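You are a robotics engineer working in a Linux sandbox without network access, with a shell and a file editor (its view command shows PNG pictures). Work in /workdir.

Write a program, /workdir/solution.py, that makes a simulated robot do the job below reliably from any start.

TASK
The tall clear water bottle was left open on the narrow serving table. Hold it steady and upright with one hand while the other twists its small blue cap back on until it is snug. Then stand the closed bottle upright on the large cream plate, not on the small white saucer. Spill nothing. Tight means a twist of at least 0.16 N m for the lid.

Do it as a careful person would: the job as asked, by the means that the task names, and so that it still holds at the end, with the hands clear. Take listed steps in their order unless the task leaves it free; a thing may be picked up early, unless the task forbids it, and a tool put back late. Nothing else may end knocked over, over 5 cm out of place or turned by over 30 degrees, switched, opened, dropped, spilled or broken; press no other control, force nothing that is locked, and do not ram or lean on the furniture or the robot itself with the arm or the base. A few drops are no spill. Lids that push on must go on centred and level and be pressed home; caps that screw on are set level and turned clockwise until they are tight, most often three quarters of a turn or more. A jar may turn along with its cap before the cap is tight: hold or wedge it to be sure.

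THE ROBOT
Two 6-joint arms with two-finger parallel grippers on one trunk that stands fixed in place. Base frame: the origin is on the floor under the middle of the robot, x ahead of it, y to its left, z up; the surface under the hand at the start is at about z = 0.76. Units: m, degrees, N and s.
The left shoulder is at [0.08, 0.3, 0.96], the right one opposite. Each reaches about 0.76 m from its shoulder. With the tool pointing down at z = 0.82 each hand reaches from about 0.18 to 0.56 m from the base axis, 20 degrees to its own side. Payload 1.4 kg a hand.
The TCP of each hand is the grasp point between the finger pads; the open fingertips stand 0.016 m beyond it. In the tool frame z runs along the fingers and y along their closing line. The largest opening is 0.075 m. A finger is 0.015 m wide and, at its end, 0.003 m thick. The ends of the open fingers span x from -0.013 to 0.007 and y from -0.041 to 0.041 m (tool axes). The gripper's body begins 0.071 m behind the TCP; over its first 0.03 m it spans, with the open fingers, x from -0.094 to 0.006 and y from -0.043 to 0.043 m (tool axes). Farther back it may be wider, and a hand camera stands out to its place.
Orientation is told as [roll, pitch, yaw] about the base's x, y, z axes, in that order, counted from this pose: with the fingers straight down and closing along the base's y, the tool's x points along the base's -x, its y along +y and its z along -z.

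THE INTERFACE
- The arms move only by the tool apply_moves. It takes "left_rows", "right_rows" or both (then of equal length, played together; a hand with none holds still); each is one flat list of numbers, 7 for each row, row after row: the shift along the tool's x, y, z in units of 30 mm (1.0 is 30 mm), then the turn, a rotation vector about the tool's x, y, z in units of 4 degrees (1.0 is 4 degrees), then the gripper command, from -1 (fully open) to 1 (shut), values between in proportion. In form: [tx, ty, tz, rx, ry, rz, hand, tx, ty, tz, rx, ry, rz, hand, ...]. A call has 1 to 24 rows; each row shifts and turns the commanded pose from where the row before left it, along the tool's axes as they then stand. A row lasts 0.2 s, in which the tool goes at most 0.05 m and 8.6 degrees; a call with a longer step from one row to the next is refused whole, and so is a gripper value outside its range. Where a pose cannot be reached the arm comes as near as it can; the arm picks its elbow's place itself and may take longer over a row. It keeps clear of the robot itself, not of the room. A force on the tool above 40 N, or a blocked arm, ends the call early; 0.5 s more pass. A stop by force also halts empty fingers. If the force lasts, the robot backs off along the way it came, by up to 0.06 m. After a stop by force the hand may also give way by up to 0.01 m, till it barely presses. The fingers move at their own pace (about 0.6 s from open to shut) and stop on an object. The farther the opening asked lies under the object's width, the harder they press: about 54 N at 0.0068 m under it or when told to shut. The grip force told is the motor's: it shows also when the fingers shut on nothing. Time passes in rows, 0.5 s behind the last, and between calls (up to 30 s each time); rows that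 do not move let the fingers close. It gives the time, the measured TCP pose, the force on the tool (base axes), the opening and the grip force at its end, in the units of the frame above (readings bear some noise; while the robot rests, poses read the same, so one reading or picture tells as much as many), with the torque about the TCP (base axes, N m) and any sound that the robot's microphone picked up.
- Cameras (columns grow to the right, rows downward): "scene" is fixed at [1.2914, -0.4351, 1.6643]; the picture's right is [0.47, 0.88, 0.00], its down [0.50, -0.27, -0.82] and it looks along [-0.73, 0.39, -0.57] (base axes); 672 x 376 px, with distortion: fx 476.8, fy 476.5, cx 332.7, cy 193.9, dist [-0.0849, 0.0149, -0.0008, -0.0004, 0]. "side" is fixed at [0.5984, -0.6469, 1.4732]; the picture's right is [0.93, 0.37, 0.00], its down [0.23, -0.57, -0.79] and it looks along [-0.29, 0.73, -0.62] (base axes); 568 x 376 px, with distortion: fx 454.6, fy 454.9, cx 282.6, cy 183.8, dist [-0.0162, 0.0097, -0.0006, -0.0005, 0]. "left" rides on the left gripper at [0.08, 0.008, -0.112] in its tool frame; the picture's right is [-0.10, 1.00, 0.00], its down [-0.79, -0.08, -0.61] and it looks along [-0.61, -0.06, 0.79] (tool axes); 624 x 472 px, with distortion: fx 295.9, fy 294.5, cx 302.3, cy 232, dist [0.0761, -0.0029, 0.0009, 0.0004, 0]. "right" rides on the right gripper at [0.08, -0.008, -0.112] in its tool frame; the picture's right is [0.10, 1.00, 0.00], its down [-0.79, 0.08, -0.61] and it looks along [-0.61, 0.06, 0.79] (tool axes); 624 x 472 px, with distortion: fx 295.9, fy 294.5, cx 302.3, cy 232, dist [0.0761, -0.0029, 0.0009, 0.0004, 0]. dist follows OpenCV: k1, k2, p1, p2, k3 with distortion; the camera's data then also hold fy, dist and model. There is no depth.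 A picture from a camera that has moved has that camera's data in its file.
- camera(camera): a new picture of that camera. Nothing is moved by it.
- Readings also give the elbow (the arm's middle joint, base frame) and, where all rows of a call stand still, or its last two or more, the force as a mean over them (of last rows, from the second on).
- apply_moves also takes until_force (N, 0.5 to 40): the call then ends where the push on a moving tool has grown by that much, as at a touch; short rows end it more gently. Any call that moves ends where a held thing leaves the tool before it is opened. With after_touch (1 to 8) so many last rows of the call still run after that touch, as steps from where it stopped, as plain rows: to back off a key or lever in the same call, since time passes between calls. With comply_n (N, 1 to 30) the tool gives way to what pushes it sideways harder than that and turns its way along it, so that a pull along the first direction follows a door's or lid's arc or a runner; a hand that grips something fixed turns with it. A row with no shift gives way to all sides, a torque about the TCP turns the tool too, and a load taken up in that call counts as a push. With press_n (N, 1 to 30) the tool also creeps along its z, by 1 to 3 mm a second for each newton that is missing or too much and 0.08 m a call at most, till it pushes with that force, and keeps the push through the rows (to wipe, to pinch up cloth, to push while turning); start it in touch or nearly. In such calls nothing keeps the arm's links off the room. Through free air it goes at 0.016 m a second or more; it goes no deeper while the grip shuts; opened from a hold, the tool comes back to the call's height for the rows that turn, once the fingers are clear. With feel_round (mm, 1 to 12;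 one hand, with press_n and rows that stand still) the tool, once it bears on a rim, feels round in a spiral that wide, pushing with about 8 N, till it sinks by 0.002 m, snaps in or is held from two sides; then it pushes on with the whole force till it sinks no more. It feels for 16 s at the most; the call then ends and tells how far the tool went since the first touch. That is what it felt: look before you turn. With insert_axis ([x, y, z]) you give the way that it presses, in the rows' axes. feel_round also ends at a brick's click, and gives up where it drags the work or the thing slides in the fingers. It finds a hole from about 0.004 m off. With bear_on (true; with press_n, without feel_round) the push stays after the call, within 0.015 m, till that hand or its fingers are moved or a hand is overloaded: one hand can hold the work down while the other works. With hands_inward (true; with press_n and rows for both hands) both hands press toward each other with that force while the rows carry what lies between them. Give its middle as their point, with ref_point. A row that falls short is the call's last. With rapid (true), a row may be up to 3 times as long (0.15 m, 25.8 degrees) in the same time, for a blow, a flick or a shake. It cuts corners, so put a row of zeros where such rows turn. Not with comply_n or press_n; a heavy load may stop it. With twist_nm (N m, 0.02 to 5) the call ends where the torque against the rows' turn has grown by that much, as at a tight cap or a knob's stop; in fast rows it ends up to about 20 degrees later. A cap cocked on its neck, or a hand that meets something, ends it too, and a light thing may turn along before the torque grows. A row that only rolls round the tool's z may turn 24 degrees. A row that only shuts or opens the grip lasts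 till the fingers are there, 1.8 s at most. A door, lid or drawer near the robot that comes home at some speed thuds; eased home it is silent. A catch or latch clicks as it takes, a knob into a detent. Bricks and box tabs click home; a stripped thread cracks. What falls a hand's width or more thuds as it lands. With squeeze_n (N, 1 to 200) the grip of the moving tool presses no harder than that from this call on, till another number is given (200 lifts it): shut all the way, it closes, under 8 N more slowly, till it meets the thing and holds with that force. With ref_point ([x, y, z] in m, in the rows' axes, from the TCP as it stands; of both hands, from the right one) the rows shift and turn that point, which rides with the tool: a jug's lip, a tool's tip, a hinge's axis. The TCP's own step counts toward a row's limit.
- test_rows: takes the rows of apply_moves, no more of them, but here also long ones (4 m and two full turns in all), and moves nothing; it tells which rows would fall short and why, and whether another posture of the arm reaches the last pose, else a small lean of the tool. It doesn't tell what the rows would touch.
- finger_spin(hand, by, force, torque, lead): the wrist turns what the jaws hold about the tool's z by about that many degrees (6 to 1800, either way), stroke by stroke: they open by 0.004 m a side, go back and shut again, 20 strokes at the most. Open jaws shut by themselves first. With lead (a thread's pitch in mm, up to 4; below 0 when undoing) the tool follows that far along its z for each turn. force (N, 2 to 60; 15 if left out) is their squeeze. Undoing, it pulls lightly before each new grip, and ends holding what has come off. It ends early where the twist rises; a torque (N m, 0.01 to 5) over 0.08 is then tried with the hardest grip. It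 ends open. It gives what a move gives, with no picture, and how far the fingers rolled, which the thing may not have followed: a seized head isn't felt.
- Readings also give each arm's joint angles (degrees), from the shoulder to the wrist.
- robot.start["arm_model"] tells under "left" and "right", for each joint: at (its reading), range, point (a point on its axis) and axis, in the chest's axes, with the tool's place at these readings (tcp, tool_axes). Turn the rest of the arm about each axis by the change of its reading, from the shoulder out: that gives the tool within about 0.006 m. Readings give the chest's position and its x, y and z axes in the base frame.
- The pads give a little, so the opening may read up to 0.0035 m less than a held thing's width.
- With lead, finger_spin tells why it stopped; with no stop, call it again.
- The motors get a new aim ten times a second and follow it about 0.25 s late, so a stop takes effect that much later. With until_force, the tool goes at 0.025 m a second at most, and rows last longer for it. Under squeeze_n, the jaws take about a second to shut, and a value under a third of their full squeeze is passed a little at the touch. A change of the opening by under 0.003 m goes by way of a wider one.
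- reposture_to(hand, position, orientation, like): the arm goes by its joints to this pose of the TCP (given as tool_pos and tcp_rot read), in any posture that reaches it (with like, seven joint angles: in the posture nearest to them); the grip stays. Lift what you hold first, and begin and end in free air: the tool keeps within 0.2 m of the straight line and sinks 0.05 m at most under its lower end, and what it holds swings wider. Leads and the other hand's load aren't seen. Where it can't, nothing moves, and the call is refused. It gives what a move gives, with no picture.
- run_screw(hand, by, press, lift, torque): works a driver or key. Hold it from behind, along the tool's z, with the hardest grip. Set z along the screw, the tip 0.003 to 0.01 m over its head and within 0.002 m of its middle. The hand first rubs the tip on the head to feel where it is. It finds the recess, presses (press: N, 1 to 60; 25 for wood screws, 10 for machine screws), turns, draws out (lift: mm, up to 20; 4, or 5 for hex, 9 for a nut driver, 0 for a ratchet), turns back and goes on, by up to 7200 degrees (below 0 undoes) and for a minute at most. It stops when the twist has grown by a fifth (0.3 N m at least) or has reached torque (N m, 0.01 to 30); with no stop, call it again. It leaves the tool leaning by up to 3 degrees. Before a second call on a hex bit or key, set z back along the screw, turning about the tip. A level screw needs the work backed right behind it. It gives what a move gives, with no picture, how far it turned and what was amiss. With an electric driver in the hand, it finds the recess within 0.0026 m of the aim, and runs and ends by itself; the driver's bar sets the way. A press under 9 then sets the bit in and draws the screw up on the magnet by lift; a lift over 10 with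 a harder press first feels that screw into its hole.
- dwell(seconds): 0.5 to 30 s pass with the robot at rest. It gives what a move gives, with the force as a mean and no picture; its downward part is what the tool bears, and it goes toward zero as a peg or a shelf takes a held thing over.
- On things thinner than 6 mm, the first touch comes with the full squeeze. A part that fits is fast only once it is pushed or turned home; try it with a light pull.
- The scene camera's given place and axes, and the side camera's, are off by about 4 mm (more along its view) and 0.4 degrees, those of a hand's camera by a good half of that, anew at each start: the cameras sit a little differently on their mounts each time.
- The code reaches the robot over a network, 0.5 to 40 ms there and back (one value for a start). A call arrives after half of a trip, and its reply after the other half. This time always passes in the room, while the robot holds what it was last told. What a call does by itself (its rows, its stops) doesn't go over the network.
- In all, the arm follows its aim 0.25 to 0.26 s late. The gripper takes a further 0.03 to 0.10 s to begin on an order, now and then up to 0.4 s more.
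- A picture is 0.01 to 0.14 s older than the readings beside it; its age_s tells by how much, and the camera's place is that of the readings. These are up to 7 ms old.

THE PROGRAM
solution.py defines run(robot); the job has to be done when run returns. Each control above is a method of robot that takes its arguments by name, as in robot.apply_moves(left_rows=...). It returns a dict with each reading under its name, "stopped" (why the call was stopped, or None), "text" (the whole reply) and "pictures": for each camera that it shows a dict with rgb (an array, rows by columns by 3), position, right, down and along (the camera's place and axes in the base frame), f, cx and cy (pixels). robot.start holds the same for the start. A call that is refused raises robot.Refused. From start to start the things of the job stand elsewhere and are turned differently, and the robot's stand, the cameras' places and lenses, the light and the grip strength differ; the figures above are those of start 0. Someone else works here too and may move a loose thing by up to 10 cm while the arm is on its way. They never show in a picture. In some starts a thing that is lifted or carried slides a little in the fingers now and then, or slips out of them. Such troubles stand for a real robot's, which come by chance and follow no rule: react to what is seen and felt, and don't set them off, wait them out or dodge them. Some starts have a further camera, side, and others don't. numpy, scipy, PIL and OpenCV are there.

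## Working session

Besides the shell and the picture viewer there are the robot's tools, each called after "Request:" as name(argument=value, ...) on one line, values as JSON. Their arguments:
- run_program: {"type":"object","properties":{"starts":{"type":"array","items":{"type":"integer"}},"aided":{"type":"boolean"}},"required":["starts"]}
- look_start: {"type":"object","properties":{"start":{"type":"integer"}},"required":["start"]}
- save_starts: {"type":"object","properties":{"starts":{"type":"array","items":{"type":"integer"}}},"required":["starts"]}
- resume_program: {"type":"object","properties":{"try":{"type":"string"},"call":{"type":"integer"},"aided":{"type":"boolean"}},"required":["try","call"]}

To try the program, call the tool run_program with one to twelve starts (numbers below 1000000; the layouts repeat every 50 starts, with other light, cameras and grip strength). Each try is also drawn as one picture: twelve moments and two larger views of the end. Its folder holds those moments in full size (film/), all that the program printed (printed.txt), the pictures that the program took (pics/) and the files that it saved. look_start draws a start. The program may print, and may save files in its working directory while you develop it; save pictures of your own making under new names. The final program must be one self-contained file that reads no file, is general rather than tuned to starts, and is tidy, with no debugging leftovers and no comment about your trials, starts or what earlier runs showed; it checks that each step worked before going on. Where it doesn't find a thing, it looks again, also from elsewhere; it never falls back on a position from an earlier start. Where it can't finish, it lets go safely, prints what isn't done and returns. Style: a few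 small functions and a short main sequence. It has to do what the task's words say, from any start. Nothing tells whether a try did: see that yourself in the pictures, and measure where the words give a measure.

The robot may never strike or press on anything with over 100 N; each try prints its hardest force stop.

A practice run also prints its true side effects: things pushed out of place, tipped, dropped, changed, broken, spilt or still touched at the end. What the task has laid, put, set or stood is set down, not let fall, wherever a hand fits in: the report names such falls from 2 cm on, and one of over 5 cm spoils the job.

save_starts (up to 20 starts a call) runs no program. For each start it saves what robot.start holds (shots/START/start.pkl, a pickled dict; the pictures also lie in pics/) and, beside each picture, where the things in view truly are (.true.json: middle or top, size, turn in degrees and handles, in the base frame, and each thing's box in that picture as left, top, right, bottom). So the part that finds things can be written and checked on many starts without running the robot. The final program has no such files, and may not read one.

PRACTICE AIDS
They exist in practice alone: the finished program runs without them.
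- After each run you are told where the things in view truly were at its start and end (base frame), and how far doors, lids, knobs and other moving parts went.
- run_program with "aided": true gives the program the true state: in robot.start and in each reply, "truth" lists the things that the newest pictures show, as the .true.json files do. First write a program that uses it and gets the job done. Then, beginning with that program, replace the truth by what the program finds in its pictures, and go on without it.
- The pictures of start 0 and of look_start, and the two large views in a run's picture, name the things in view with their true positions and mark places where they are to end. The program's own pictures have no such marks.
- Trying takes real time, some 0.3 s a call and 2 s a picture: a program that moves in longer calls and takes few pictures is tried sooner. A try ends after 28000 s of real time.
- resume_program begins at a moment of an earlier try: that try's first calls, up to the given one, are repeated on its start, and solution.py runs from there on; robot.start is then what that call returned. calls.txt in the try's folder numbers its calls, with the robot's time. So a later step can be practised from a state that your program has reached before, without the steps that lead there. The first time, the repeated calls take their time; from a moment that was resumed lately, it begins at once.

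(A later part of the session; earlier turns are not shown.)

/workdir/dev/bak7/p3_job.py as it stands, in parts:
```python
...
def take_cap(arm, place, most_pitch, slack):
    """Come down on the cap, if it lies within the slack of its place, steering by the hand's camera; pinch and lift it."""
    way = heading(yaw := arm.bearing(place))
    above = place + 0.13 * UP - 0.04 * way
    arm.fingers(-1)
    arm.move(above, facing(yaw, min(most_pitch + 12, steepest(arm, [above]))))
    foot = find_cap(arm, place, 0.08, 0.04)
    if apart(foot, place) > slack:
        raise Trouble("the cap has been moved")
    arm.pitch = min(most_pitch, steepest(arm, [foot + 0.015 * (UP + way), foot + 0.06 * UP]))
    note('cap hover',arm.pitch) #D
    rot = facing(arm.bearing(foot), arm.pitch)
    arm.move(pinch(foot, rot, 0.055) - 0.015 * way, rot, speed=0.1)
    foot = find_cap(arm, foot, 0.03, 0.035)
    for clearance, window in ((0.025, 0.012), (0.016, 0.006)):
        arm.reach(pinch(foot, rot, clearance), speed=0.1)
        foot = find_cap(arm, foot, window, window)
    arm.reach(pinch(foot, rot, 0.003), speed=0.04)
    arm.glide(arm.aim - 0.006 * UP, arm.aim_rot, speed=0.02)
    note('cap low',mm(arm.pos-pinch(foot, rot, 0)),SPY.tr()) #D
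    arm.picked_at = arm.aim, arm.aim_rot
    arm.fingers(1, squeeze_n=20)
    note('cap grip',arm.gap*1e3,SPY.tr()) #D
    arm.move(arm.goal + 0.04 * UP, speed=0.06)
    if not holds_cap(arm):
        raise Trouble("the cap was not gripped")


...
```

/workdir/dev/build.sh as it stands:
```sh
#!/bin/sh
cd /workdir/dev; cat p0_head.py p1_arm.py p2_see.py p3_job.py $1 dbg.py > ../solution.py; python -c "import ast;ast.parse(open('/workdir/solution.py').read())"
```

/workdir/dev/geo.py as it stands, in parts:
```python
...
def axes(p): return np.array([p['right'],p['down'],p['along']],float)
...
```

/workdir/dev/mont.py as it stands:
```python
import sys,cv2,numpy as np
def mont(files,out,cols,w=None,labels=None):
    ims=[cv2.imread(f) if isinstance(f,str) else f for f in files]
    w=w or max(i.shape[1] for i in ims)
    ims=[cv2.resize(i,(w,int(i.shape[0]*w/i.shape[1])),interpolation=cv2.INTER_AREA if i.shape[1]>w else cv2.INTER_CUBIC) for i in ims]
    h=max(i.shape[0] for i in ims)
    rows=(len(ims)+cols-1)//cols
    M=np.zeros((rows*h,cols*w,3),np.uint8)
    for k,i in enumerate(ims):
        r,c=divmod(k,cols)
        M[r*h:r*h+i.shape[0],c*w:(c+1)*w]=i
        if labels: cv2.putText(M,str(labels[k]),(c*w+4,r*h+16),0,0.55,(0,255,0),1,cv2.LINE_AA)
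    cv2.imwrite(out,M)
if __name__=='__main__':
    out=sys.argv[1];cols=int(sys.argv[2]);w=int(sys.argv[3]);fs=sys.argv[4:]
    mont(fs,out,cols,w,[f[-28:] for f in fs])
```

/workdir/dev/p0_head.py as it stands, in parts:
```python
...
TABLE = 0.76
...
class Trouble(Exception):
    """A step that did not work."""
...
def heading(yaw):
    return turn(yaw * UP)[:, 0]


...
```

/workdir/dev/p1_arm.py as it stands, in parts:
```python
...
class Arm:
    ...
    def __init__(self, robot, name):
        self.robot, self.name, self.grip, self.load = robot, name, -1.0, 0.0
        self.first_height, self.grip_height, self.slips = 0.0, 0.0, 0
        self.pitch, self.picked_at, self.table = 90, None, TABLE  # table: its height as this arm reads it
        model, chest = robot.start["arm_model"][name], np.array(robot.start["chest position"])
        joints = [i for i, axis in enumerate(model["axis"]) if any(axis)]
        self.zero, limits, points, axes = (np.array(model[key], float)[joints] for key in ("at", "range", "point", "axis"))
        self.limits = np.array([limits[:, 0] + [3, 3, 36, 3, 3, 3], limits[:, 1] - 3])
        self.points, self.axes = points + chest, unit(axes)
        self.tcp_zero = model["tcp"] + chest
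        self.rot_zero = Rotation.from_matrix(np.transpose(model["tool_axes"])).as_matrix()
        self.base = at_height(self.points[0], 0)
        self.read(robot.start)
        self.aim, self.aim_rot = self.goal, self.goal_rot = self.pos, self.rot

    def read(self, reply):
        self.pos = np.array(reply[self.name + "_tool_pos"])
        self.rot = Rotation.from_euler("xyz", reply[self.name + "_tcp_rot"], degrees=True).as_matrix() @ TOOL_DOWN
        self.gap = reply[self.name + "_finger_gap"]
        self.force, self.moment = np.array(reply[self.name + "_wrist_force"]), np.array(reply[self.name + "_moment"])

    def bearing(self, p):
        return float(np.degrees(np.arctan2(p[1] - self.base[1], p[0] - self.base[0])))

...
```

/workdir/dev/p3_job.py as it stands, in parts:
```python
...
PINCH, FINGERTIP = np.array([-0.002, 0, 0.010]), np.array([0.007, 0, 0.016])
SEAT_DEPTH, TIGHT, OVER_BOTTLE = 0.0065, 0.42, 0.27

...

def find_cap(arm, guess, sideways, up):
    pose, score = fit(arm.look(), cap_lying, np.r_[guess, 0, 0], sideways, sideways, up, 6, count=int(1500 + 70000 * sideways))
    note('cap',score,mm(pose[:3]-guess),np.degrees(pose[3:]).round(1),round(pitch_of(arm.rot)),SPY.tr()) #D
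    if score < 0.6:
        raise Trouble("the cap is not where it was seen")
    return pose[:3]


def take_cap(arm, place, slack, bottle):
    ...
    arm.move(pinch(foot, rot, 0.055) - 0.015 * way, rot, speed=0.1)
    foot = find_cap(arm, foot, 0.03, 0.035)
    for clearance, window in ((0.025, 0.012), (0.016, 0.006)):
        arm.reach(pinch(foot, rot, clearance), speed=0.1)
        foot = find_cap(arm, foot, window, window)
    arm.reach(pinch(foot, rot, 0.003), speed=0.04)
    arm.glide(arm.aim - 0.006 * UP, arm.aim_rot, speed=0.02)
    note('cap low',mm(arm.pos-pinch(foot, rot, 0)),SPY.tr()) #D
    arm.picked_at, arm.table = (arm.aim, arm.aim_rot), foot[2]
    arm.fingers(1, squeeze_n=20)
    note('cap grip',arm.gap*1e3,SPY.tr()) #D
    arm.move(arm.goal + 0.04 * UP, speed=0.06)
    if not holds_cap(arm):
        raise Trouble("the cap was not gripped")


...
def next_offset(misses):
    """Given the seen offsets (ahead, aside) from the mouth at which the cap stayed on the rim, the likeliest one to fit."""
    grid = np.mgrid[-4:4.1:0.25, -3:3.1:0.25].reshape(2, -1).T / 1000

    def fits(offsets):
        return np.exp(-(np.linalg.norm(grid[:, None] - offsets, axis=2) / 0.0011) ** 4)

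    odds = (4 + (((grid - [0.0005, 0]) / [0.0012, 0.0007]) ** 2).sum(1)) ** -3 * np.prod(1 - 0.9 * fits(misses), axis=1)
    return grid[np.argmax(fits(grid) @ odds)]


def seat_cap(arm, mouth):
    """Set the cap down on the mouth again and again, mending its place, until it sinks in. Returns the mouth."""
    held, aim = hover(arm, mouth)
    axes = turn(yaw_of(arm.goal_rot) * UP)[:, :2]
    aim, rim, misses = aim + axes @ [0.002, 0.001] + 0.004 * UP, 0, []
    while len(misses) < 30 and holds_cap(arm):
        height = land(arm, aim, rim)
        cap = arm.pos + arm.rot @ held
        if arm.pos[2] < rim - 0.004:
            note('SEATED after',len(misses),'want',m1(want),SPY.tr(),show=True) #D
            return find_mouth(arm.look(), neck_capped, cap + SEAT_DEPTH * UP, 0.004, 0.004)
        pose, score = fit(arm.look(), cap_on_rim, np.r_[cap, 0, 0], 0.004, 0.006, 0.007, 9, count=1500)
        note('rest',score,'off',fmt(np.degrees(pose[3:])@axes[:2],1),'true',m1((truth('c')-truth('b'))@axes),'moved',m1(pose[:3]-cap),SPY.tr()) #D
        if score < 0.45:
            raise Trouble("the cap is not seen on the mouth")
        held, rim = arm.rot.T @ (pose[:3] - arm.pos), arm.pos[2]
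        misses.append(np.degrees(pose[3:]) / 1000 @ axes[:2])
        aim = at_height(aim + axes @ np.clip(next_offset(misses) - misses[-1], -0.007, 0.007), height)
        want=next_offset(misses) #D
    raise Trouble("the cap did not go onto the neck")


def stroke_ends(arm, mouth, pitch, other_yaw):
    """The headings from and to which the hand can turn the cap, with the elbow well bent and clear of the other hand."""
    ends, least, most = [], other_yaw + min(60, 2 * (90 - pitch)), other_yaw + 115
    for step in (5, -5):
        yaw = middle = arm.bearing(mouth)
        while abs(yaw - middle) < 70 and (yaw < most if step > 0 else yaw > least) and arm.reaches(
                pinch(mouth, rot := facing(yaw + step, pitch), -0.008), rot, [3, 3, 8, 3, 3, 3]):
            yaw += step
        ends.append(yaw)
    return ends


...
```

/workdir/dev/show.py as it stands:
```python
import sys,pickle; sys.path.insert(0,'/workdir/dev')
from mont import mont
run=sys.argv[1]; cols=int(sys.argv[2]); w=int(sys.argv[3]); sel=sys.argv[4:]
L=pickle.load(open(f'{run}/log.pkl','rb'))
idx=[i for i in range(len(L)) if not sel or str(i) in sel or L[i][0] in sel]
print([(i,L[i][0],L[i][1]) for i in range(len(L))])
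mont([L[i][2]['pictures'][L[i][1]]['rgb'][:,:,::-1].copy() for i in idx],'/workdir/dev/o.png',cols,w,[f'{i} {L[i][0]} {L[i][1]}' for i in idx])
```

View /workdir/dev/o.png

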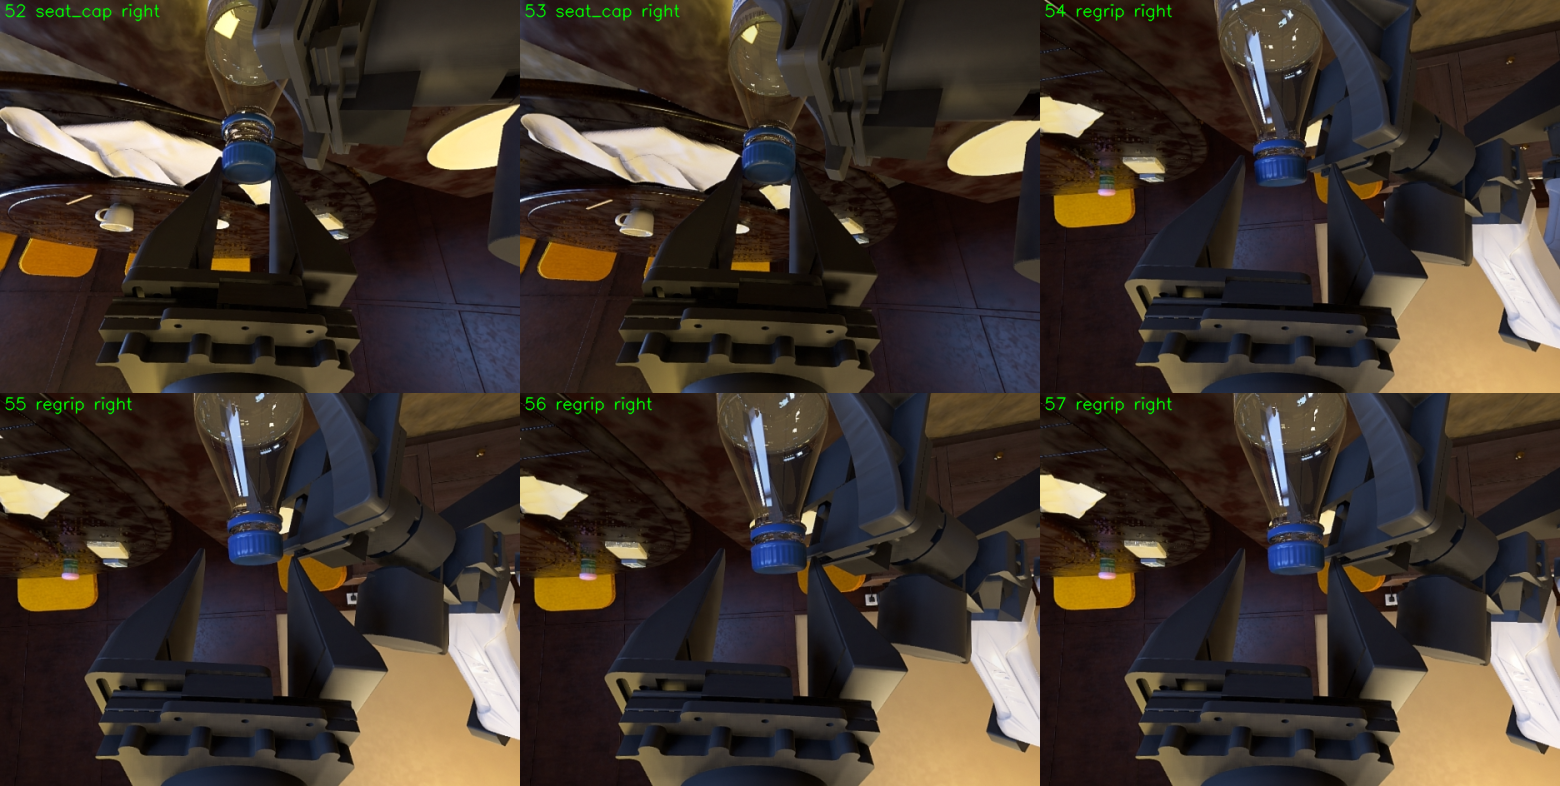

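```bash
cd /workdir/dev; python3 - <<'EOF'
s=open('p3_job.py').read()
def rep(a,b):
    global s
    assert s.count(a)==1,(a,s.count(a))
    s=s.replace(a,b)
rep('''def find_cap(arm, guess, sideways, up):
''','''def find_cap(arm, guess, sideways, up):
    """The foot of the lying cap. As it lies level on the table, it also tells how the arm misreads height and slant."""
''')
rep('''        raise Trouble("the cap is not where it was seen")
    return pose[:3]
''','''        raise Trouble("the cap is not where it was seen")
    arm.table, arm.slant = pose[2], pose[3:] @ heading(arm.bearing(pose))[:2]
    return pose[:3]
''')
rep("    arm.picked_at, arm.table = (arm.aim, arm.aim_rot), foot[2]\n","    arm.picked_at = arm.aim, arm.aim_rot\n")
rep("SEAT_DEPTH, TIGHT, OVER_BOTTLE = 0.0065, 0.42, 0.27","SEAT_DEPTH, RING_DEPTH, OVER_BOTTLE, TIGHT = 0.0065, 0.014, 0.27, 0.42")
rep("misses.append(np.degrees(pose[3:]) / 1000 @ axes[:2])","misses.append(np.degrees(pose[3:]) / 1000 @ axes[:2] - [RING_DEPTH * arm.slant, 0])")
rep("(grid - [0.0005, 0])","(grid - [0.0007, 0])")
rep("other_yaw + 115","other_yaw + 128 - pitch / 4")
open('p3_job.py','w').write(s)
s=open('p1_arm.py').read()
rep("        self.pitch, self.picked_at, self.table = 90, None, TABLE  # table: its height as this arm reads it\n",
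"""        self.pitch, self.picked_at, self.table, self.slant = 90, None, TABLE, 0.0
""")
open('p1_arm.py','w').write(s)
EOF
grep -n "next_offset" -A3 p3_job.py | head -30; ./build.sh
```

```text
322:def next_offset(misses):
323-    """Given the seen offsets (ahead, aside) from the mouth at which the cap stayed on the rim, the likeliest one to fit."""
324-    grid = np.mgrid[-4:4.1:0.25, -3:3.1:0.25].reshape(2, -1).T / 1000
325-
--
350:        aim = at_height(aim + axes @ np.clip(next_offset(misses) - misses[-1], -0.007, 0.007), height)
351:        want=next_offset(misses) #D
352-    raise Trouble("the cap did not go onto the neck")
353-
354-
```

Request:
run_program(starts=[99,149,199,249,1101,206,403,478,96,463,432,437], aided=true)

```text
start 99: the program ran to its end; ended at 519 s after 351 calls; force stops 0; side effects: none; picture: runs/062_start99/film.png
truly, at the start (base frame, m): water bottle middle [0.524, -0.267, 0.866], turned -38.0 degrees; side plate middle [0.569, 0.377, 0.77], turned -44.0 degrees; lid middle [0.63, -0.229, 0.766], turned -90.0 degrees
truly, at the end (base frame, m): water bottle middle [0.529, -0.094, 0.866], turned -19.0 degrees; side plate middle [0.569, 0.377, 0.77], turned -44.0 degrees
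[50 p14] TEXT bear ['stopped in row 6 (right hand): the arm was blocked; the comm']
[51 p14] TEXT bear ['stopped in row 11 (right hand): the arm was blocked; the com']
[52 p14] TEXT bear ['stopped in row 10 (right hand): the arm was blocked; the com']
[53 p14] TEXT bear ['stopped in row 10 (right hand): the arm was blocked; the com']
[59 p14] RESYNC right [6,2,8]
Trouble: the cap has been moved
Trouble: the cap is not where it was seen
Trouble: the cap is not where it was seen
Trouble: the cap is not where it was seen
[147 p42] RESYNC right [-5,0,-9]
[157 p47] RESYNC right [7,-1,6]
Trouble: the cap is not where it was seen
Trouble: the cap is not where it was seen
Trouble: the cap is not where it was seen
[197 p60] RESYNC right [-5,2,-7]
[207 p65] RESYNC right [5,-1,5]
Trouble: the cap is not where it was seen
Trouble: the cap is not where it was seen
Trouble: the cap is not where it was seen
Trouble: the cap is not where it was seen
Trouble: the cap is not where it was seen
Trouble: the cap is not where it was seen
Trouble: the cap is not where it was seen
Trouble: the cap is not where it was seen
Trouble: the cap is not where it was seen
[351 p116] time 519.0
Not done: standing the bottle on the plate, and tightening its cap.

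start 149: the program ran to its end; ended at 448 s after 362 calls; force stops 0; side effects: none; picture: runs/062_start149/film.png
truly, at the start (base frame, m): water bottle middle [0.524, -0.267, 0.866], turned -38.0 degrees; side plate middle [0.569, 0.377, 0.77], turned -44.0 degrees; lid middle [0.63, -0.229, 0.766], turned -90.0 degrees
truly, at the end (base frame, m): water bottle middle [0.575, 0.37, 0.873], turned 31.0 degrees; side plate middle [0.569, 0.377, 0.77], turned -44.0 degrees; lid middle [0.575, 0.37, 0.976], turned 64.0 degrees
[52 p15] TEXT bear ['stopped in row 6 (right hand): the arm was blocked; the comm']
[53 p15] TEXT bear ['stopped in row 11 (right hand): the arm was blocked; the com']
[54 p15] TEXT bear ['stopped in row 10 (right hand): the arm was blocked; the com']
[60 p15] RESYNC right [5,3,9]
Trouble: the cap is not where it was seen
Trouble: the cap is not where it was seen
Trouble: the cap is not where it was seen
[143 p40] RESYNC right [-5,0,-9]
[153 p45] RESYNC right [6,1,5]
Trouble: the cap is not where it was seen
[161 p46] RESYNC right [-7,-1,-6]
[165 p48] RESYNC right [2,-1,3]
[218 p60] SEATED after 1 want [0.8,0.0] B[523,-89,867]t0 C[523,-89,973]t0y-73
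[313 p75] stroke True 64.73 [-0.12,0.19,0.29,0.35,0.38,0.38,0.41,0.36,0.39,0.45] 30.4 B[525,-86,867]t2 C[524,-83,971]t2y16
The cap is tight after 265 degrees, with 0.45 N m at the wrist.
[353 p93] end 0.88 [-0.500,0.400] [6,-7] B[575,370,873]t0 C[575,370,976]t0y64
[358 p95] check False [-2,-9] [-12,-1] [-4,1]
[362 p97] time 448.3
Done: the closed bottle stands on the plate.

start 199: the program ran to its end; ended at 520 s after 349 calls; force stops 0; side effects: none; picture: runs/062_start199/film.png
truly, at the start (base frame, m): water bottle middle [0.524, -0.267, 0.866], turned -38.0 degrees; side plate middle [0.569, 0.377, 0.77], turned -44.0 degrees; lid middle [0.63, -0.229, 0.766], turned -90.0 degrees
truly, at the end (base frame, m): water bottle middle [0.523, -0.088, 0.866], turned -27.0 degrees; side plate middle [0.569, 0.377, 0.77], turned -44.0 degrees
[50 p14] TEXT bear ['stopped in row 6 (right hand): the arm was blocked; the comm']
[51 p14] TEXT bear ['stopped in row 11 (right hand): the arm was blocked; the com']
[52 p14] TEXT bear ['stopped in row 10 (right hand): the arm was blocked; the com']
[55 p14] TEXT bear ['stopped in row 5 (right hand): the arm was blocked; the comm']
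[56 p14] SLID 6 63.3 B[533,-151,867]t2 C[630,-229,766]t0y-90
Trouble: the bottle slipped in the hand
[61 p14] RESYNC right [4,0,2]
Trouble: the cap is not where it was seen
Trouble: the cap is not where it was seen
Trouble: the cap is not where it was seen
Trouble: the cap is not where it was seen
Trouble: the cap is not where it was seen
Trouble: the cap is not where it was seen
Trouble: the cap is not where it was seen
Trouble: the cap is not where it was seen
Trouble: the cap is not where it was seen
Trouble: the cap is not where it was seen
Trouble: the cap is not where it was seen
Trouble: the cap is not where it was seen
Trouble: the cap is not where it was seen
Trouble: the cap is not where it was seen
Trouble: the cap is not where it was seen
[349 p117] time 519.8
Not done: standing the bottle on the plate, and tightening its cap.

start 249: the program ran to its end; ended at 360 s after 324 calls; force stops 0; side effects: none; picture: runs/062_start249/film.png
truly, at the start (base frame, m): water bottle middle [0.524, -0.267, 0.866], turned -38.0 degrees; side plate middle [0.569, 0.377, 0.77], turned -44.0 degrees; lid middle [0.63, -0.229, 0.766], turned -90.0 degrees
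truly, at the end (base frame, m): water bottle middle [0.588, 0.374, 0.873], turned 27.0 degrees; side plate middle [0.569, 0.377, 0.77], turned -44.0 degrees; lid middle [0.588, 0.374, 0.976], turned 62.0 degrees
[50 p16] watch 0.69 12.5 0.0 true 10.1
[53 p17] TEXT bear ['stopped in row 6 (right hand): the arm was blocked; the comm']
[54 p17] TEXT bear ['stopped in row 11 (right hand): the arm was blocked; the com']
[55 p17] TEXT bear ['stopped in row 10 (right hand): the arm was blocked; the com']
[56 p17] TEXT bear ['stopped in row 5 (right hand): the arm was blocked; the comm']
[133 p32] SEATED after 1 want [0.8,0.0] B[526,-103,867]t0 C[526,-103,973]t0y-75
[270 p53] stroke True 29.44 [-0.11,0.20,0.27,0.35,0.36,0.38,0.31,0.38,0.50] 31.2 B[529,-102,867]t1 C[531,-100,970]t1y14
The cap is tight after 270 degrees, with 0.50 N m at the wrist.
[275 p53] RESYNC right [-2,2,-1]
[294 p63] watch 0.71 13.1 0.0 true 9.9
[314 p72] end 0.9 [-2.900,-0.700] [19,-3] B[588,374,873]t0 C[588,374,976]t0y62
[317 p72] RESYNC left [1,-3,10]
[320 p74] check False [4,2] [-8,2] [8,-4]
[324 p76] time 359.6
Done: the closed bottle stands on the plate.

start 1101: the program ran to its end; ended at 312 s after 265 calls; force stops 0; side effects: none; picture: runs/062_start1101/film.png
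truly, at the start (base frame, m): water bottle middle [0.442, -0.275, 0.866], turned 6.0 degrees; side plate middle [0.414, 0.141, 0.77], turned 5.0 degrees; lid middle [0.438, -0.34, 0.766], turned -90.0 degrees
truly, at the end (base frame, m): water bottle middle [0.416, 0.138, 0.873], turned 66.0 degrees; side plate middle [0.414, 0.141, 0.77], turned 5.0 degrees; lid middle [0.416, 0.138, 0.976], turned 82.0 degrees
[45 p12] TEXT bear ['stopped in row 8 (left hand): the arm was blocked; the comma']
[112 p28] SEATED after 5 want [-0.8,0.0] B[409,-183,867]t0 C[409,-182,973]t1y-66
Trouble: the right hand did not get to its place
[220 p44] stroke True 27.91 [-0.14,0.19,0.35,0.41,0.33,0.32,0.40,0.50] 30.8 B[398,-191,867]t1 C[397,-191,970]t1y20
The cap is tight after 274 degrees, with 0.50 N m at the wrist.
[255 p59] end 0.91 [0.100,0.600] [2,-3] B[416,138,873]t0 C[416,138,976]t0y82
[258 p59] RESYNC left [-11,3,1]
[261 p61] check False [-1,-1] [-2,-9] [1,-11]
[265 p63] time 312.3
Done: the closed bottle stands on the plate.

start 206: the program ran to its end; ended at 251 s after 209 calls; force stops 0; side effects: none; picture: runs/062_start206/film.png
truly, at the start (base frame, m): water bottle middle [0.504, -0.232, 0.866], turned -104.0 degrees; side plate middle [0.603, 0.249, 0.77], turned 142.0 degrees; lid middle [0.63, -0.267, 0.766], turned -90.0 degrees
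truly, at the end (base frame, m): water bottle middle [0.598, 0.25, 0.873], turned -57.0 degrees; side plate middle [0.603, 0.249, 0.77], turned 142.0 degrees; lid middle [0.598, 0.25, 0.976], turned 57.0 degrees
[104 p27] SEATED after 1 want [0.8,0.0] B[496,-130,867]t0 C[496,-130,973]t0y-73
[163 p37] stroke True 54.42 [-0.10,0.22,0.28,0.31,0.34,0.33,0.34,0.38,0.55] 30.2 B[495,-132,867]t1 C[495,-134,970]t1y17
The cap is tight after 271 degrees, with 0.55 N m at the wrist.
[200 p53] end 0.88 [3.100,1.700] [-5,1] B[598,250,873]t0 C[598,250,976]t0y57
[205 p55] check False [-6,2] [-4,0] [-3,-1]
[209 p57] time 250.8
Done: the closed bottle stands on the plate.

start 403: the program ran to its end; ended at 274 s after 223 calls; force stops 0; side effects: none; picture: runs/062_start403/film.png
truly, at the start (base frame, m): water bottle middle [0.526, -0.334, 0.866], turned -32.0 degrees; side plate middle [0.442, 0.163, 0.77], turned 81.0 degrees; lid middle [0.48, -0.46, 0.766], turned -90.0 degrees
truly, at the end (base frame, m): water bottle middle [0.452, 0.167, 0.873], turned 51.0 degrees; side plate middle [0.442, 0.163, 0.77], turned 82.0 degrees; lid middle [0.452, 0.167, 0.976], turned 99.0 degrees
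[42 p13] watch 0.73 30.0 0.0 true 36.6
[124 p33] SEATED after 1 want [1.5,-0.2] B[453,-181,867]t1 C[453,-180,973]t1y-58
[179 p42] stroke True 38.17 [-0.14,0.16,0.28,0.32,0.41,0.35,0.40,0.42] 31.5 B[452,-185,868]t3 C[454,-190,971]t3y33
The cap is tight after 273 degrees, with 0.42 N m at the wrist.
[214 p57] end 0.84 [-1.300,2.300] [10,4] B[452,167,873]t0 C[452,167,976]t0y99
[219 p59] check False [-3,0] [-16,-9] [-3,-5]
[223 p61] time 274.0
Done: the closed bottle stands on the plate.

start 478: the program ran to its end; ended at 382 s after 290 calls; force stops 0; side effects: none; picture: runs/062_start478/film.png
truly, at the start (base frame, m): water bottle middle [0.543, -0.504, 0.866], turned 117.0 degrees; side plate middle [0.457, 0.17, 0.77], turned -24.0 degrees; lid middle [0.48, -0.587, 0.766], turned -90.0 degrees
truly, at the end (base frame, m): water bottle middle [0.454, 0.165, 0.873], turned -168.0 degrees; side plate middle [0.457, 0.17, 0.77], turned -24.0 degrees; lid middle [0.454, 0.165, 0.976], turned 107.0 degrees
[62 p21] watch 0.48 5.2 0.0 true 1.4
Trouble: the bottle has been moved
[198 p59] SEATED after 6 want [-0.2,-0.2] B[429,-173,867]t0 C[430,-173,973]t0y-30
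[247 p67] stroke True 38.24 [-0.10,0.24,0.36,0.37,0.33,0.37,0.33,0.34,0.45] 30.8 B[427,-176,867]t1 C[426,-177,970]t1y58
The cap is tight after 276 degrees, with 0.45 N m at the wrist.
[281 p82] end 0.9 [2.100,-1.100] [-3,-5] B[454,165,873]t0 C[454,165,976]t0y107
[286 p84] check False [-0,-2] [-7,-1] [-10,-5]
[290 p86] time 382.2
Done: the closed bottle stands on the plate.

start 96: the program ran to its end; ended at 353 s after 304 calls; force stops 0; side effects: none; picture: runs/062_start96/film.png
truly, at the start (base frame, m): water bottle middle [0.467, 0.014, 0.866], turned -110.0 degrees; side plate middle [0.124, 0.58, 0.77], turned -2.0 degrees; lid middle [0.617, 0.062, 0.766], turned -45.0 degrees; cloth napkin middle [0.759, 0.405, 0.768]; paper tissue middle [0.533, 0.69, 0.763]
truly, at the end (base frame, m): water bottle middle [0.131, 0.568, 0.873], turned 35.0 degrees; side plate middle [0.124, 0.58, 0.77], turned -2.0 degrees; lid middle [0.131, 0.568, 0.976], turned -177.0 degrees
[46 p12] SLID 72 33.8 B[457,19,868]t6 C[617,62,766]t0y-45
Trouble: the bottle slipped in the hand
[76 p19] SLID 62 42.6 B[460,19,868]t7 C[617,62,766]t0y-45
Trouble: the bottle slipped in the hand
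[165 p40] SEATED after 2 want [0.8,0.0] B[406,100,867]t0 C[405,100,973]t0y-30
[246 p55] stroke True 20.82 [-0.22,0.24,0.36,0.39,0.38,0.37,0.55] 30.7 B[407,101,867]t1 C[408,102,970]t0y60
The cap is tight after 269 degrees, with 0.55 N m at the wrist.
[261 p61] watch 0.49 -3.8 -1.5 true -1.6
[263 p62] watch 0.49 -3.7 -1.5 true -1.7
[265 p63] watch 0.46 -4.3 -1.5 true -1.4
[294 p77] end 0.88 [0.200,-0.900] [7,-12] B[131,568,873]t0 C[131,568,976]t0y-177
[300 p79] check False [2,-2] [-2,4] [4,-6]
[304 p81] time 352.7
Done: the closed bottle stands on the plate.

start 463: the program ran to its end; ended at 548 s after 453 calls; force stops 0; side effects: none; picture: runs/062_start463/film.png
truly, at the start (base frame, m): water bottle middle [0.29, 0.161, 0.866], turned 62.0 degrees; side plate middle [0.041, 0.595, 0.77], turned -178.0 degrees; lid middle [0.52, 0.088, 0.766], turned -45.0 degrees; cloth napkin middle [0.724, 0.369, 0.768]; paper tissue middle [0.498, 0.655, 0.763]
truly, at the end (base frame, m): water bottle middle [0.044, 0.589, 0.873], turned -176.0 degrees; side plate middle [0.041, 0.595, 0.77], turned -178.0 degrees; lid middle [0.044, 0.589, 0.976], turned -151.0 degrees
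[45 p12] SLID 57 58.6 B[288,156,868]t4 C[520,88,766]t0y-45
Trouble: the bottle slipped in the hand
[175 p44] SEATED after 1 want [0.8,0.0] B[413,162,867]t0 C[414,162,973]t0y-29
[269 p60] stroke True 42.95 [-0.13,0.23,0.32,0.34,0.39,0.35,0.37,0.33,0.48] 30.3 B[411,157,867]t2 C[411,153,971]t2y59
The cap is tight after 278 degrees, with 0.48 N m at the wrist.
[280 p63] SLID 64 52.2 B[422,194,868]t4 C[418,188,971]t4y74
Trouble: the bottle slipped in the hand
[318 p73] SLID 74 45.4 B[430,269,867]t1 C[427,270,971]t1y94
Trouble: the bottle slipped in the hand
[327 p76] TEXT take_bottle ['left hand out of reach, approached as fa']
[328 p76] TEXT take_bottle ['left hand out of reach, approached as fa']
[329 p76] TEXT take_bottle ['left hand out of reach, approached as fa']
[330 p76] TEXT take_bottle ['left hand out of reach, approached as fa']
Trouble: the left hand did not get to its place
[355 p86] TEXT take_bottle ['left hand out of reach, approached as fa']
[356 p86] TEXT take_bottle ['left hand out of reach, approached as fa']
[357 p86] TEXT take_bottle ['left hand out of reach, approached as fa']
[358 p86] TEXT take_bottle ['left hand out of reach, approached as fa']
Trouble: the left hand did not get to its place
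[383 p96] TEXT take_bottle ['left hand out of reach, approached as fa']
[384 p96] TEXT take_bottle ['left hand out of reach, approached as fa']
[434 p116] watch 0.75 8.1 0.0 true 11.7
[443 p120] end 0.86 [1.000,-0.100] [3,-6] B[44,589,873]t0 C[44,589,976]t0y-151
[449 p122] check False [-2,-3] [-3,-1] [2,-4]
[453 p124] time 548.4
Done: the closed bottle stands on the plate.

start 432: the program ran to its end; ended at 222 s after 177 calls; force stops 0; side effects: none; picture: runs/062_start432/film.png
truly, at the start (base frame, m): water bottle middle [0.406, -0.194, 0.866], turned 73.0 degrees; side plate middle [0.403, 0.287, 0.77], turned 99.0 degrees; lid middle [0.446, -0.34, 0.766], turned -90.0 degrees; cloth napkin middle [0.823, -0.251, 0.768]
truly, at the end (base frame, m): water bottle middle [0.405, 0.276, 0.873], turned 170.0 degrees; side plate middle [0.403, 0.287, 0.77], turned 99.0 degrees; lid middle [0.405, 0.276, 0.976], turned 119.0 degrees
[84 p22] SEATED after 1 want [0.8,0.0] B[407,-194,867]t0 C[407,-194,973]t0y-68
[126 p29] stroke True 29.62 [-0.07,0.19,0.29,0.33,0.33,0.31,0.31,0.49] 30.5 B[404,-197,867]t1 C[402,-197,970]t1y20
The cap is tight after 277 degrees, with 0.49 N m at the wrist.
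[168 p48] end 0.91 [-0.300,-3.100] [2,-11] B[405,276,873]t0 C[405,276,976]t0y119
[173 p50] check False [-5,-8] [-3,0] [4,-2]
[177 p52] time 222.2
Done: the closed bottle stands on the plate.

start 437: the program ran to its end; ended at 299 s after 240 calls; force stops 0; side effects: none; picture: runs/062_start437/film.png
truly, at the start (base frame, m): water bottle middle [0.388, -0.299, 0.866], turned 78.0 degrees; side plate middle [0.502, 0.114, 0.77], turned 162.0 degrees; lid middle [0.53, -0.497, 0.766], turned -90.0 degrees; cloth napkin middle [0.873, -0.251, 0.768]
truly, at the end (base frame, m): water bottle middle [0.509, 0.116, 0.873], turned 110.0 degrees; side plate middle [0.502, 0.114, 0.77], turned 162.0 degrees; lid middle [0.509, 0.116, 0.976], turned 72.0 degrees
[49 p15] TEXT bear ['stopped in row 6 (left hand): the arm was blocked; the comma']
[125 p32] SEATED after 9 want [-1.5,-0.2] B[409,-194,867]t0 C[409,-194,973]t0y-47
[194 p43] stroke True 27.3 [-0.11,0.19,0.35,0.39,0.38,0.43] 30.9 B[412,-193,867]t2 C[412,-190,971]t2y43
The cap is tight after 269 degrees, with 0.43 N m at the wrist.
[209 p49] watch 0.8 7.8 -3.4 true 1.0
[231 p59] end 0.86 [-1.900,1.600] [7,2] B[509,116,873]t0 C[509,116,976]t0y72
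[236 p61] check False [-8,6] [-3,-4] [11,-8]
[240 p63] time 299.3
Done: the closed bottle stands on the plate.
```

```bash
cd /workdir; sed -n '/set down/,$p' runs/062_start99/notes.txt | cut -c1-170 | head -24; echo; sed -n '/set down/,$p' runs/062_start199/notes.txt | cut -c1-170 | head -16; echo;  sed -n '/set down/,/cap grip/p' runs/062_start149/notes.txt | cut -c1-170 | head -40; cd dev; timeout 100 python3 show.py ../runs/062_start199 1 100 0 | tr ')' '\n' | grep -n find_cap | head -4
```

```text
[54 p14] set down [4,2,10] 7 61.2 B[527,-94,867]t1 C[630,-229,766]t0y-90
[59 p14] RESYNC right [6,2,8]
[65 p17] hover left [8,-4,0] B[529,-92,866]t0 C[630,-229,766]t0y-90
[70 p18] first 0.81 [1,-20,31] [-4.700,5.100] B[529,-92,866]t0 C[630,-229,766]t0y-90
[74 p19] close 0.84 [-3,-13,28] [-3.200,3.700] B[529,-92,866]t0 C[630,-229,766]t0y-90
[78 p20] close 0.83 [-3,-9,25] [-2.000,3.400] B[529,-92,866]t0 C[630,-229,766]t0y-90
[83 p21] close 0.83 [1,-11,27] [-3.500,4.000] B[529,-92,866]t0 C[630,-229,766]t0y-90
[90 p21] before B[529,-92,866]t0 C[630,-229,766]t0y-90
[91 p21] grip 61.8 [516,-96,880] B[529,-93,867]t0 C[630,-229,766]t0y-90
[94 p22] cap 0.87 [68,11,52] [-7.800,-3.700] 69 B[529,-93,867]t0 C[630,-229,766]t0y-90
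[94 p22] TROUBLE the cap has been moved B[529,-93,867]t0 C[630,-229,766]t0y-90
[110 p28] cap 0.35 [-32,20,-1] [7.600,-1.500] 49 B[529,-93,867]t0 C[630,-229,766]t0y-90
[110 p28] TROUBLE the cap is not where it was seen B[529,-93,867]t0 C[630,-229,766]t0y-90
[125 p34] cap 0.96 [44,6,49] [-7.700,-0.100] 70 B[529,-94,867]t0 C[630,-229,766]t0y-90
[125 p34] cap hover 50
[127 p35] cap 0.51 [-31,1,-42] [0.500,-0.000] 50 B[529,-94,867]t0 C[630,-229,766]t0y-90
[127 p35] TROUBLE the cap is not where it was seen B[529,-94,867]t0 C[630,-229,766]t0y-90
[142 p41] cap 0.96 [40,13,43] [-7.800,-0.400] 70 B[529,-94,867]t0 C[630,-229,766]t0y-90
[142 p41] cap hover 50
[144 p42] cap 0.41 [-31,3,-44] [1.300,-5.100] 50 B[529,-94,867]t0 C[630,-229,766]t0y-90
[144 p42] TROUBLE the cap is not where it was seen B[529,-94,867]t0 C[630,-229,766]t0y-90
[147 p42] RESYNC right [-5,0,-9]
[157 p47] RESYNC right [7,-1,6]
[162 p48] cap 0.38 [-38,20,6] [7.800,5.500] 49 B[529,-94,867]t0 C[630,-229,766]t0y-90

[110 p30] set down [-5,-2,3] -0 62.2 B[523,-87,868]t4 C[630,-229,766]t0y-90
[114 p31] cap 0.4 [-52,13,16] [0.500,2.500] 49 B[523,-87,868]t4 C[630,-229,766]t0y-90
[114 p31] TROUBLE the cap is not where it was seen B[523,-87,868]t4 C[630,-229,766]t0y-90
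[130 p37] cap 0.48 [-16,29,-18] [7.800,7.800] 49 B[524,-88,868]t3 C[630,-229,766]t0y-90
[130 p37] TROUBLE the cap is not where it was seen B[524,-88,868]t3 C[630,-229,766]t0y-90
[146 p43] cap 0.4 [-53,14,18] [-5.000,0.200] 49 B[524,-88,868]t3 C[630,-229,766]t0y-90
[146 p43] TROUBLE the cap is not where it was seen B[524,-88,868]t3 C[630,-229,766]t0y-90
[162 p49] cap 0.4 [-53,14,18] [-5.800,-2.100] 49 B[524,-88,868]t3 C[630,-229,766]t0y-90
[162 p49] TROUBLE the cap is not where it was seen B[524,-88,868]t3 C[630,-229,766]t0y-90
[178 p55] cap 0.48 [-16,27,-20] [7.800,7.700] 50 B[525,-88,867]t3 C[630,-229,766]t0y-90
[178 p55] TROUBLE the cap is not where it was seen B[525,-88,867]t3 C[630,-229,766]t0y-90
[194 p61] cap 0.45 [-50,14,15] [-7.800,7.700] 50 B[525,-88,867]t3 C[630,-229,766]t0y-90
[194 p61] TROUBLE the cap is not where it was seen B[525,-88,867]t3 C[630,-229,766]t0y-90
[210 p67] cap 0.46 [-51,16,16] [7.800,1.400] 50 B[525,-88,867]t3 C[630,-229,766]t0y-90
[210 p67] TROUBLE the cap is not where it was seen B[525,-88,867]t3 C[630,-229,766]t0y-90
[226 p73] cap 0.46 [-53,13,19] [-7.500,7.700] 50 B[525,-88,867]t3 C[630,-229,766]t0y-90

[55 p15] set down [3,1,6] 3 61.6 B[523,-89,867]t1 C[630,-229,766]t0y-90
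[60 p15] RESYNC right [5,3,9]
[66 p18] hover left [1,-5,0] B[522,-88,866]t0 C[630,-229,766]t0y-90
[71 p19] first 0.87 [-10,-6,27] [-1.100,2.100] B[522,-88,866]t0 C[630,-229,766]t0y-90
[74 p20] close 0.86 [-9,-10,27] [-3.500,4.800] B[522,-88,866]t0 C[630,-229,766]t0y-90
[77 p21] close 0.81 [-6,-7,26] [-4.400,4.900] B[522,-88,866]t0 C[630,-229,766]t0y-90
[81 p22] close 0.87 [-6,-6,25] [-4.100,4.500] B[522,-88,866]t0 C[630,-229,766]t0y-90
[88 p22] before B[522,-88,866]t0 C[630,-229,766]t0y-90
[89 p22] grip 63.1 [508,-89,878] B[522,-89,867]t0 C[630,-229,766]t0y-90
[92 p23] cap 0.97 [38,8,38] [-7.800,2.400] 70 B[522,-89,867]t0 C[630,-229,766]t0y-90
[92 p23] cap hover 50
[94 p24] cap 0.17 [34,-6,40] [7.700,6.300] 50 B[522,-89,867]t0 C[630,-229,766]t0y-90
[94 p24] TROUBLE the cap is not where it was seen B[522,-89,867]t0 C[630,-229,766]t0y-90
[110 p30] cap 0.65 [-40,12,17] [-6.000,-2.800] 53 B[522,-89,867]t0 C[630,-229,766]t0y-90
[110 p30] cap hover 54
[112 p31] cap 0.86 [-31,-1,-21] [-3.700,-1.100] 54 B[522,-89,867]t0 C[630,-229,766]t0y-90
[117 p32] cap 0.33 [14,2,7] [6.800,-7.800] 54 B[522,-89,867]t0 C[630,-229,766]t0y-90
[117 p32] TROUBLE the cap is not where it was seen B[522,-89,867]t0 C[630,-229,766]t0y-90
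[133 p38] cap 0.97 [-42,12,19] [-4.400,0.300] 54 B[522,-89,867]t0 C[630,-229,766]t0y-90
[133 p38] cap hover 54
[135 p39] cap 0.97 [-30,-1,-23] [-2.100,-1.900] 54 B[522,-89,867]t0 C[630,-229,766]t0y-90
[140 p40] cap 0.31 [16,1,7] [4.200,1.300] 54 B[522,-89,867]t0 C[630,-229,766]t0y-90
[140 p40] TROUBLE the cap is not where it was seen B[522,-89,867]t0 C[630,-229,766]t0y-90
[143 p40] RESYNC right [-5,0,-9]
[153 p45] RESYNC right [6,1,5]
[158 p46] cap 0.59 [-44,11,22] [-7.800,1.300] 52 B[523,-89,867]t0 C[630,-229,766]t0y-90
[158 p46] TROUBLE the cap is not where it was seen B[523,-89,867]t0 C[630,-229,766]t0y-90
[161 p46] RESYNC right [-7,-1,-6]
[165 p48] RESYNC right [2,-1,3]
[176 p52] cap 0.87 [-43,12,18] [-4.800,-2.300] 54 B[523,-89,867]t0 C[630,-229,766]t0y-90
[176 p52] cap hover 54
[178 p53] cap 0.97 [-28,-1,-19] [-3.100,-0.500] 54 B[523,-89,867]t0 C[630,-229,766]t0y-90
[183 p54] cap 0.86 [16,-1,16] [-6.100,-0.500] 54 B[523,-89,867]t0 C[630,-229,766]t0y-90
[187 p55] cap 0.95 [-5,-1,1] [-7.500,0.500] 54 B[523,-89,867]t0 C[630,-229,766]t0y-90
[192 p55] cap low [2,1,3] B[523,-89,867]t0 C[630,-229,766]t0y-90
[193 p55] cap grip 30.6 B[523,-89,867]t0 C[631,-235,767]t0y-91
[349 p92] set down [-1,-1,0] -3 62.4 B[576,372,873]t1 C[577,375,977]t1y64
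[353 p93] end 0.88 [-0.500,0.400] [6,-7] B[575,370,873]t0 C[575,370,976]t0y64
[358 p95] check False [-2,-9] [-12,-1] [-4,1]
[362 p97] time 448.3
32:, (31, 'find_cap', 'right'
38:, (37, 'find_cap', 'right'
44:, (43, 'find_cap', 'right'
50:, (49, 'find_cap', 'right'
```

```bash
cd /workdir; sed -n '/SLID 74/,/\] grip/p' runs/062_start463/notes.txt | cut -c1-170 | head -50; echo; sed -n '/SEATED/,/True/p' runs/062_start1101/notes.txt | cut -c1-170
```

```text
[318 p73] SLID 74 45.4 B[430,269,867]t1 C[427,270,971]t1y94
[318 p73] TROUBLE the bottle slipped in the hand B[430,269,867]t1 C[427,270,971]t1y94
[326 p76] hover left [4,-16,0] B[432,268,866]t0 C[432,268,970]t0y94
[327 p76] TEXT take_bottle ['left hand out of reach, approached as fa']
[328 p76] TEXT take_bottle ['left hand out of reach, approached as fa']
[329 p76] TEXT take_bottle ['left hand out of reach, approached as fa']
[330 p76] TEXT take_bottle ['left hand out of reach, approached as fa']
[330 p76] TROUBLE the left hand did not get to its place B[432,268,866]t0 C[432,268,970]t0y94
[349 p83] survey [-4,-6] [80,-186] [-0,-3]
[354 p86] hover left [0,-6,0] B[432,268,866]t0 C[432,268,970]t0y94
[355 p86] TEXT take_bottle ['left hand out of reach, approached as fa']
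[356 p86] TEXT take_bottle ['left hand out of reach, approached as fa']
[357 p86] TEXT take_bottle ['left hand out of reach, approached as fa']
[358 p86] TEXT take_bottle ['left hand out of reach, approached as fa']
[358 p86] TROUBLE the left hand did not get to its place B[432,268,866]t0 C[432,268,970]t0y94
[377 p93] survey [-3,-4] [80,-186] [-1,-3]
[382 p96] hover left [-1,-8,0] B[432,268,866]t0 C[432,268,970]t0y94
[383 p96] TEXT take_bottle ['left hand out of reach, approached as fa']
[384 p96] TEXT take_bottle ['left hand out of reach, approached as fa']
[387 p97] first 0.84 [-6,-4,0] [0.300,1.600] B[432,268,866]t0 C[432,268,970]t0y94
[391 p98] close 0.83 [0,3,4] [-1.200,0.900] B[432,268,866]t0 C[432,268,970]t0y94
[394 p99] close 0.8 [-7,1,4] [0.800,1.600] B[432,268,866]t0 C[432,268,970]t0y94
[401 p99] before B[432,268,866]t0 C[432,268,970]t0y94
[402 p99] grip 61.3 [424,266,857] B[432,269,867]t0 C[432,269,970]t0y95

[112 p28] SEATED after 5 want [-0.8,0.0] B[409,-183,867]t0 C[409,-182,973]t1y-66
[113 p29] neck_capped 0.86 [0.0,0.4,0.7]
[113 p29] ranges 84 [54.000,-46.000] -54.6
[114 p29] stroke False 47.92 [0.07] 30.7 B[408,-184,867]t1 C[408,-184,973]t1y-114
[119 p30] neck_capped 0.89 [-5.1,-0.9,1.4]
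[124 p31] neck_capped 0.9 [-1.3,0.4,0.0]
[129 p32] neck_capped 0.89 [-0.2,-0.2,0.3]
[134 p33] neck_capped 0.9 [0.8,0.8,-1.3]
[140 p33] stroke False 99.05 [0.11] 30.7 B[408,-184,867]t1 C[406,-183,972]t1y147
[145 p34] neck_capped 0.91 [-4.1,-4.6,3.6]
[150 p35] neck_capped 0.92 [-11.1,-9.2,-0.8]
[154 p35] TROUBLE the right hand did not get to its place B[399,-190,867]t1 C[399,-189,972]t1y145
[158 p35] ranges 84 [54.000,-46.000] -54.6
[163 p36] neck_capped 0.92 [-5.5,-4.3,0.8]
[166 p37] neck_capped 0.9 [-1.9,-1.9,2.1]
[171 p38] neck_capped 0.91 [1.1,-1.1,-1.6]
[176 p39] neck_capped 0.91 [1.1,0.5,-2.3]
[181 p40] neck_capped 0.91 [0.1,0.2,-0.1]
[187 p40] stroke False 99.44 [0.16] 30.7 B[401,-190,867]t0 C[400,-189,970]t1y46
[192 p41] neck_capped 0.9 [-6.2,-4.7,11.2]
[197 p42] neck_capped 0.89 [0.1,1.3,-1.8]
[202 p43] neck_capped 0.9 [-0.0,0.9,-0.7]
[207 p44] neck_capped 0.9 [0.3,0.6,0.0]
[220 p44] stroke True 27.91 [-0.14,0.19,0.35,0.41,0.33,0.32,0.40,0.50] 30.8 B[398,-191,867]t1 C[397,-191,970]t1y20
```

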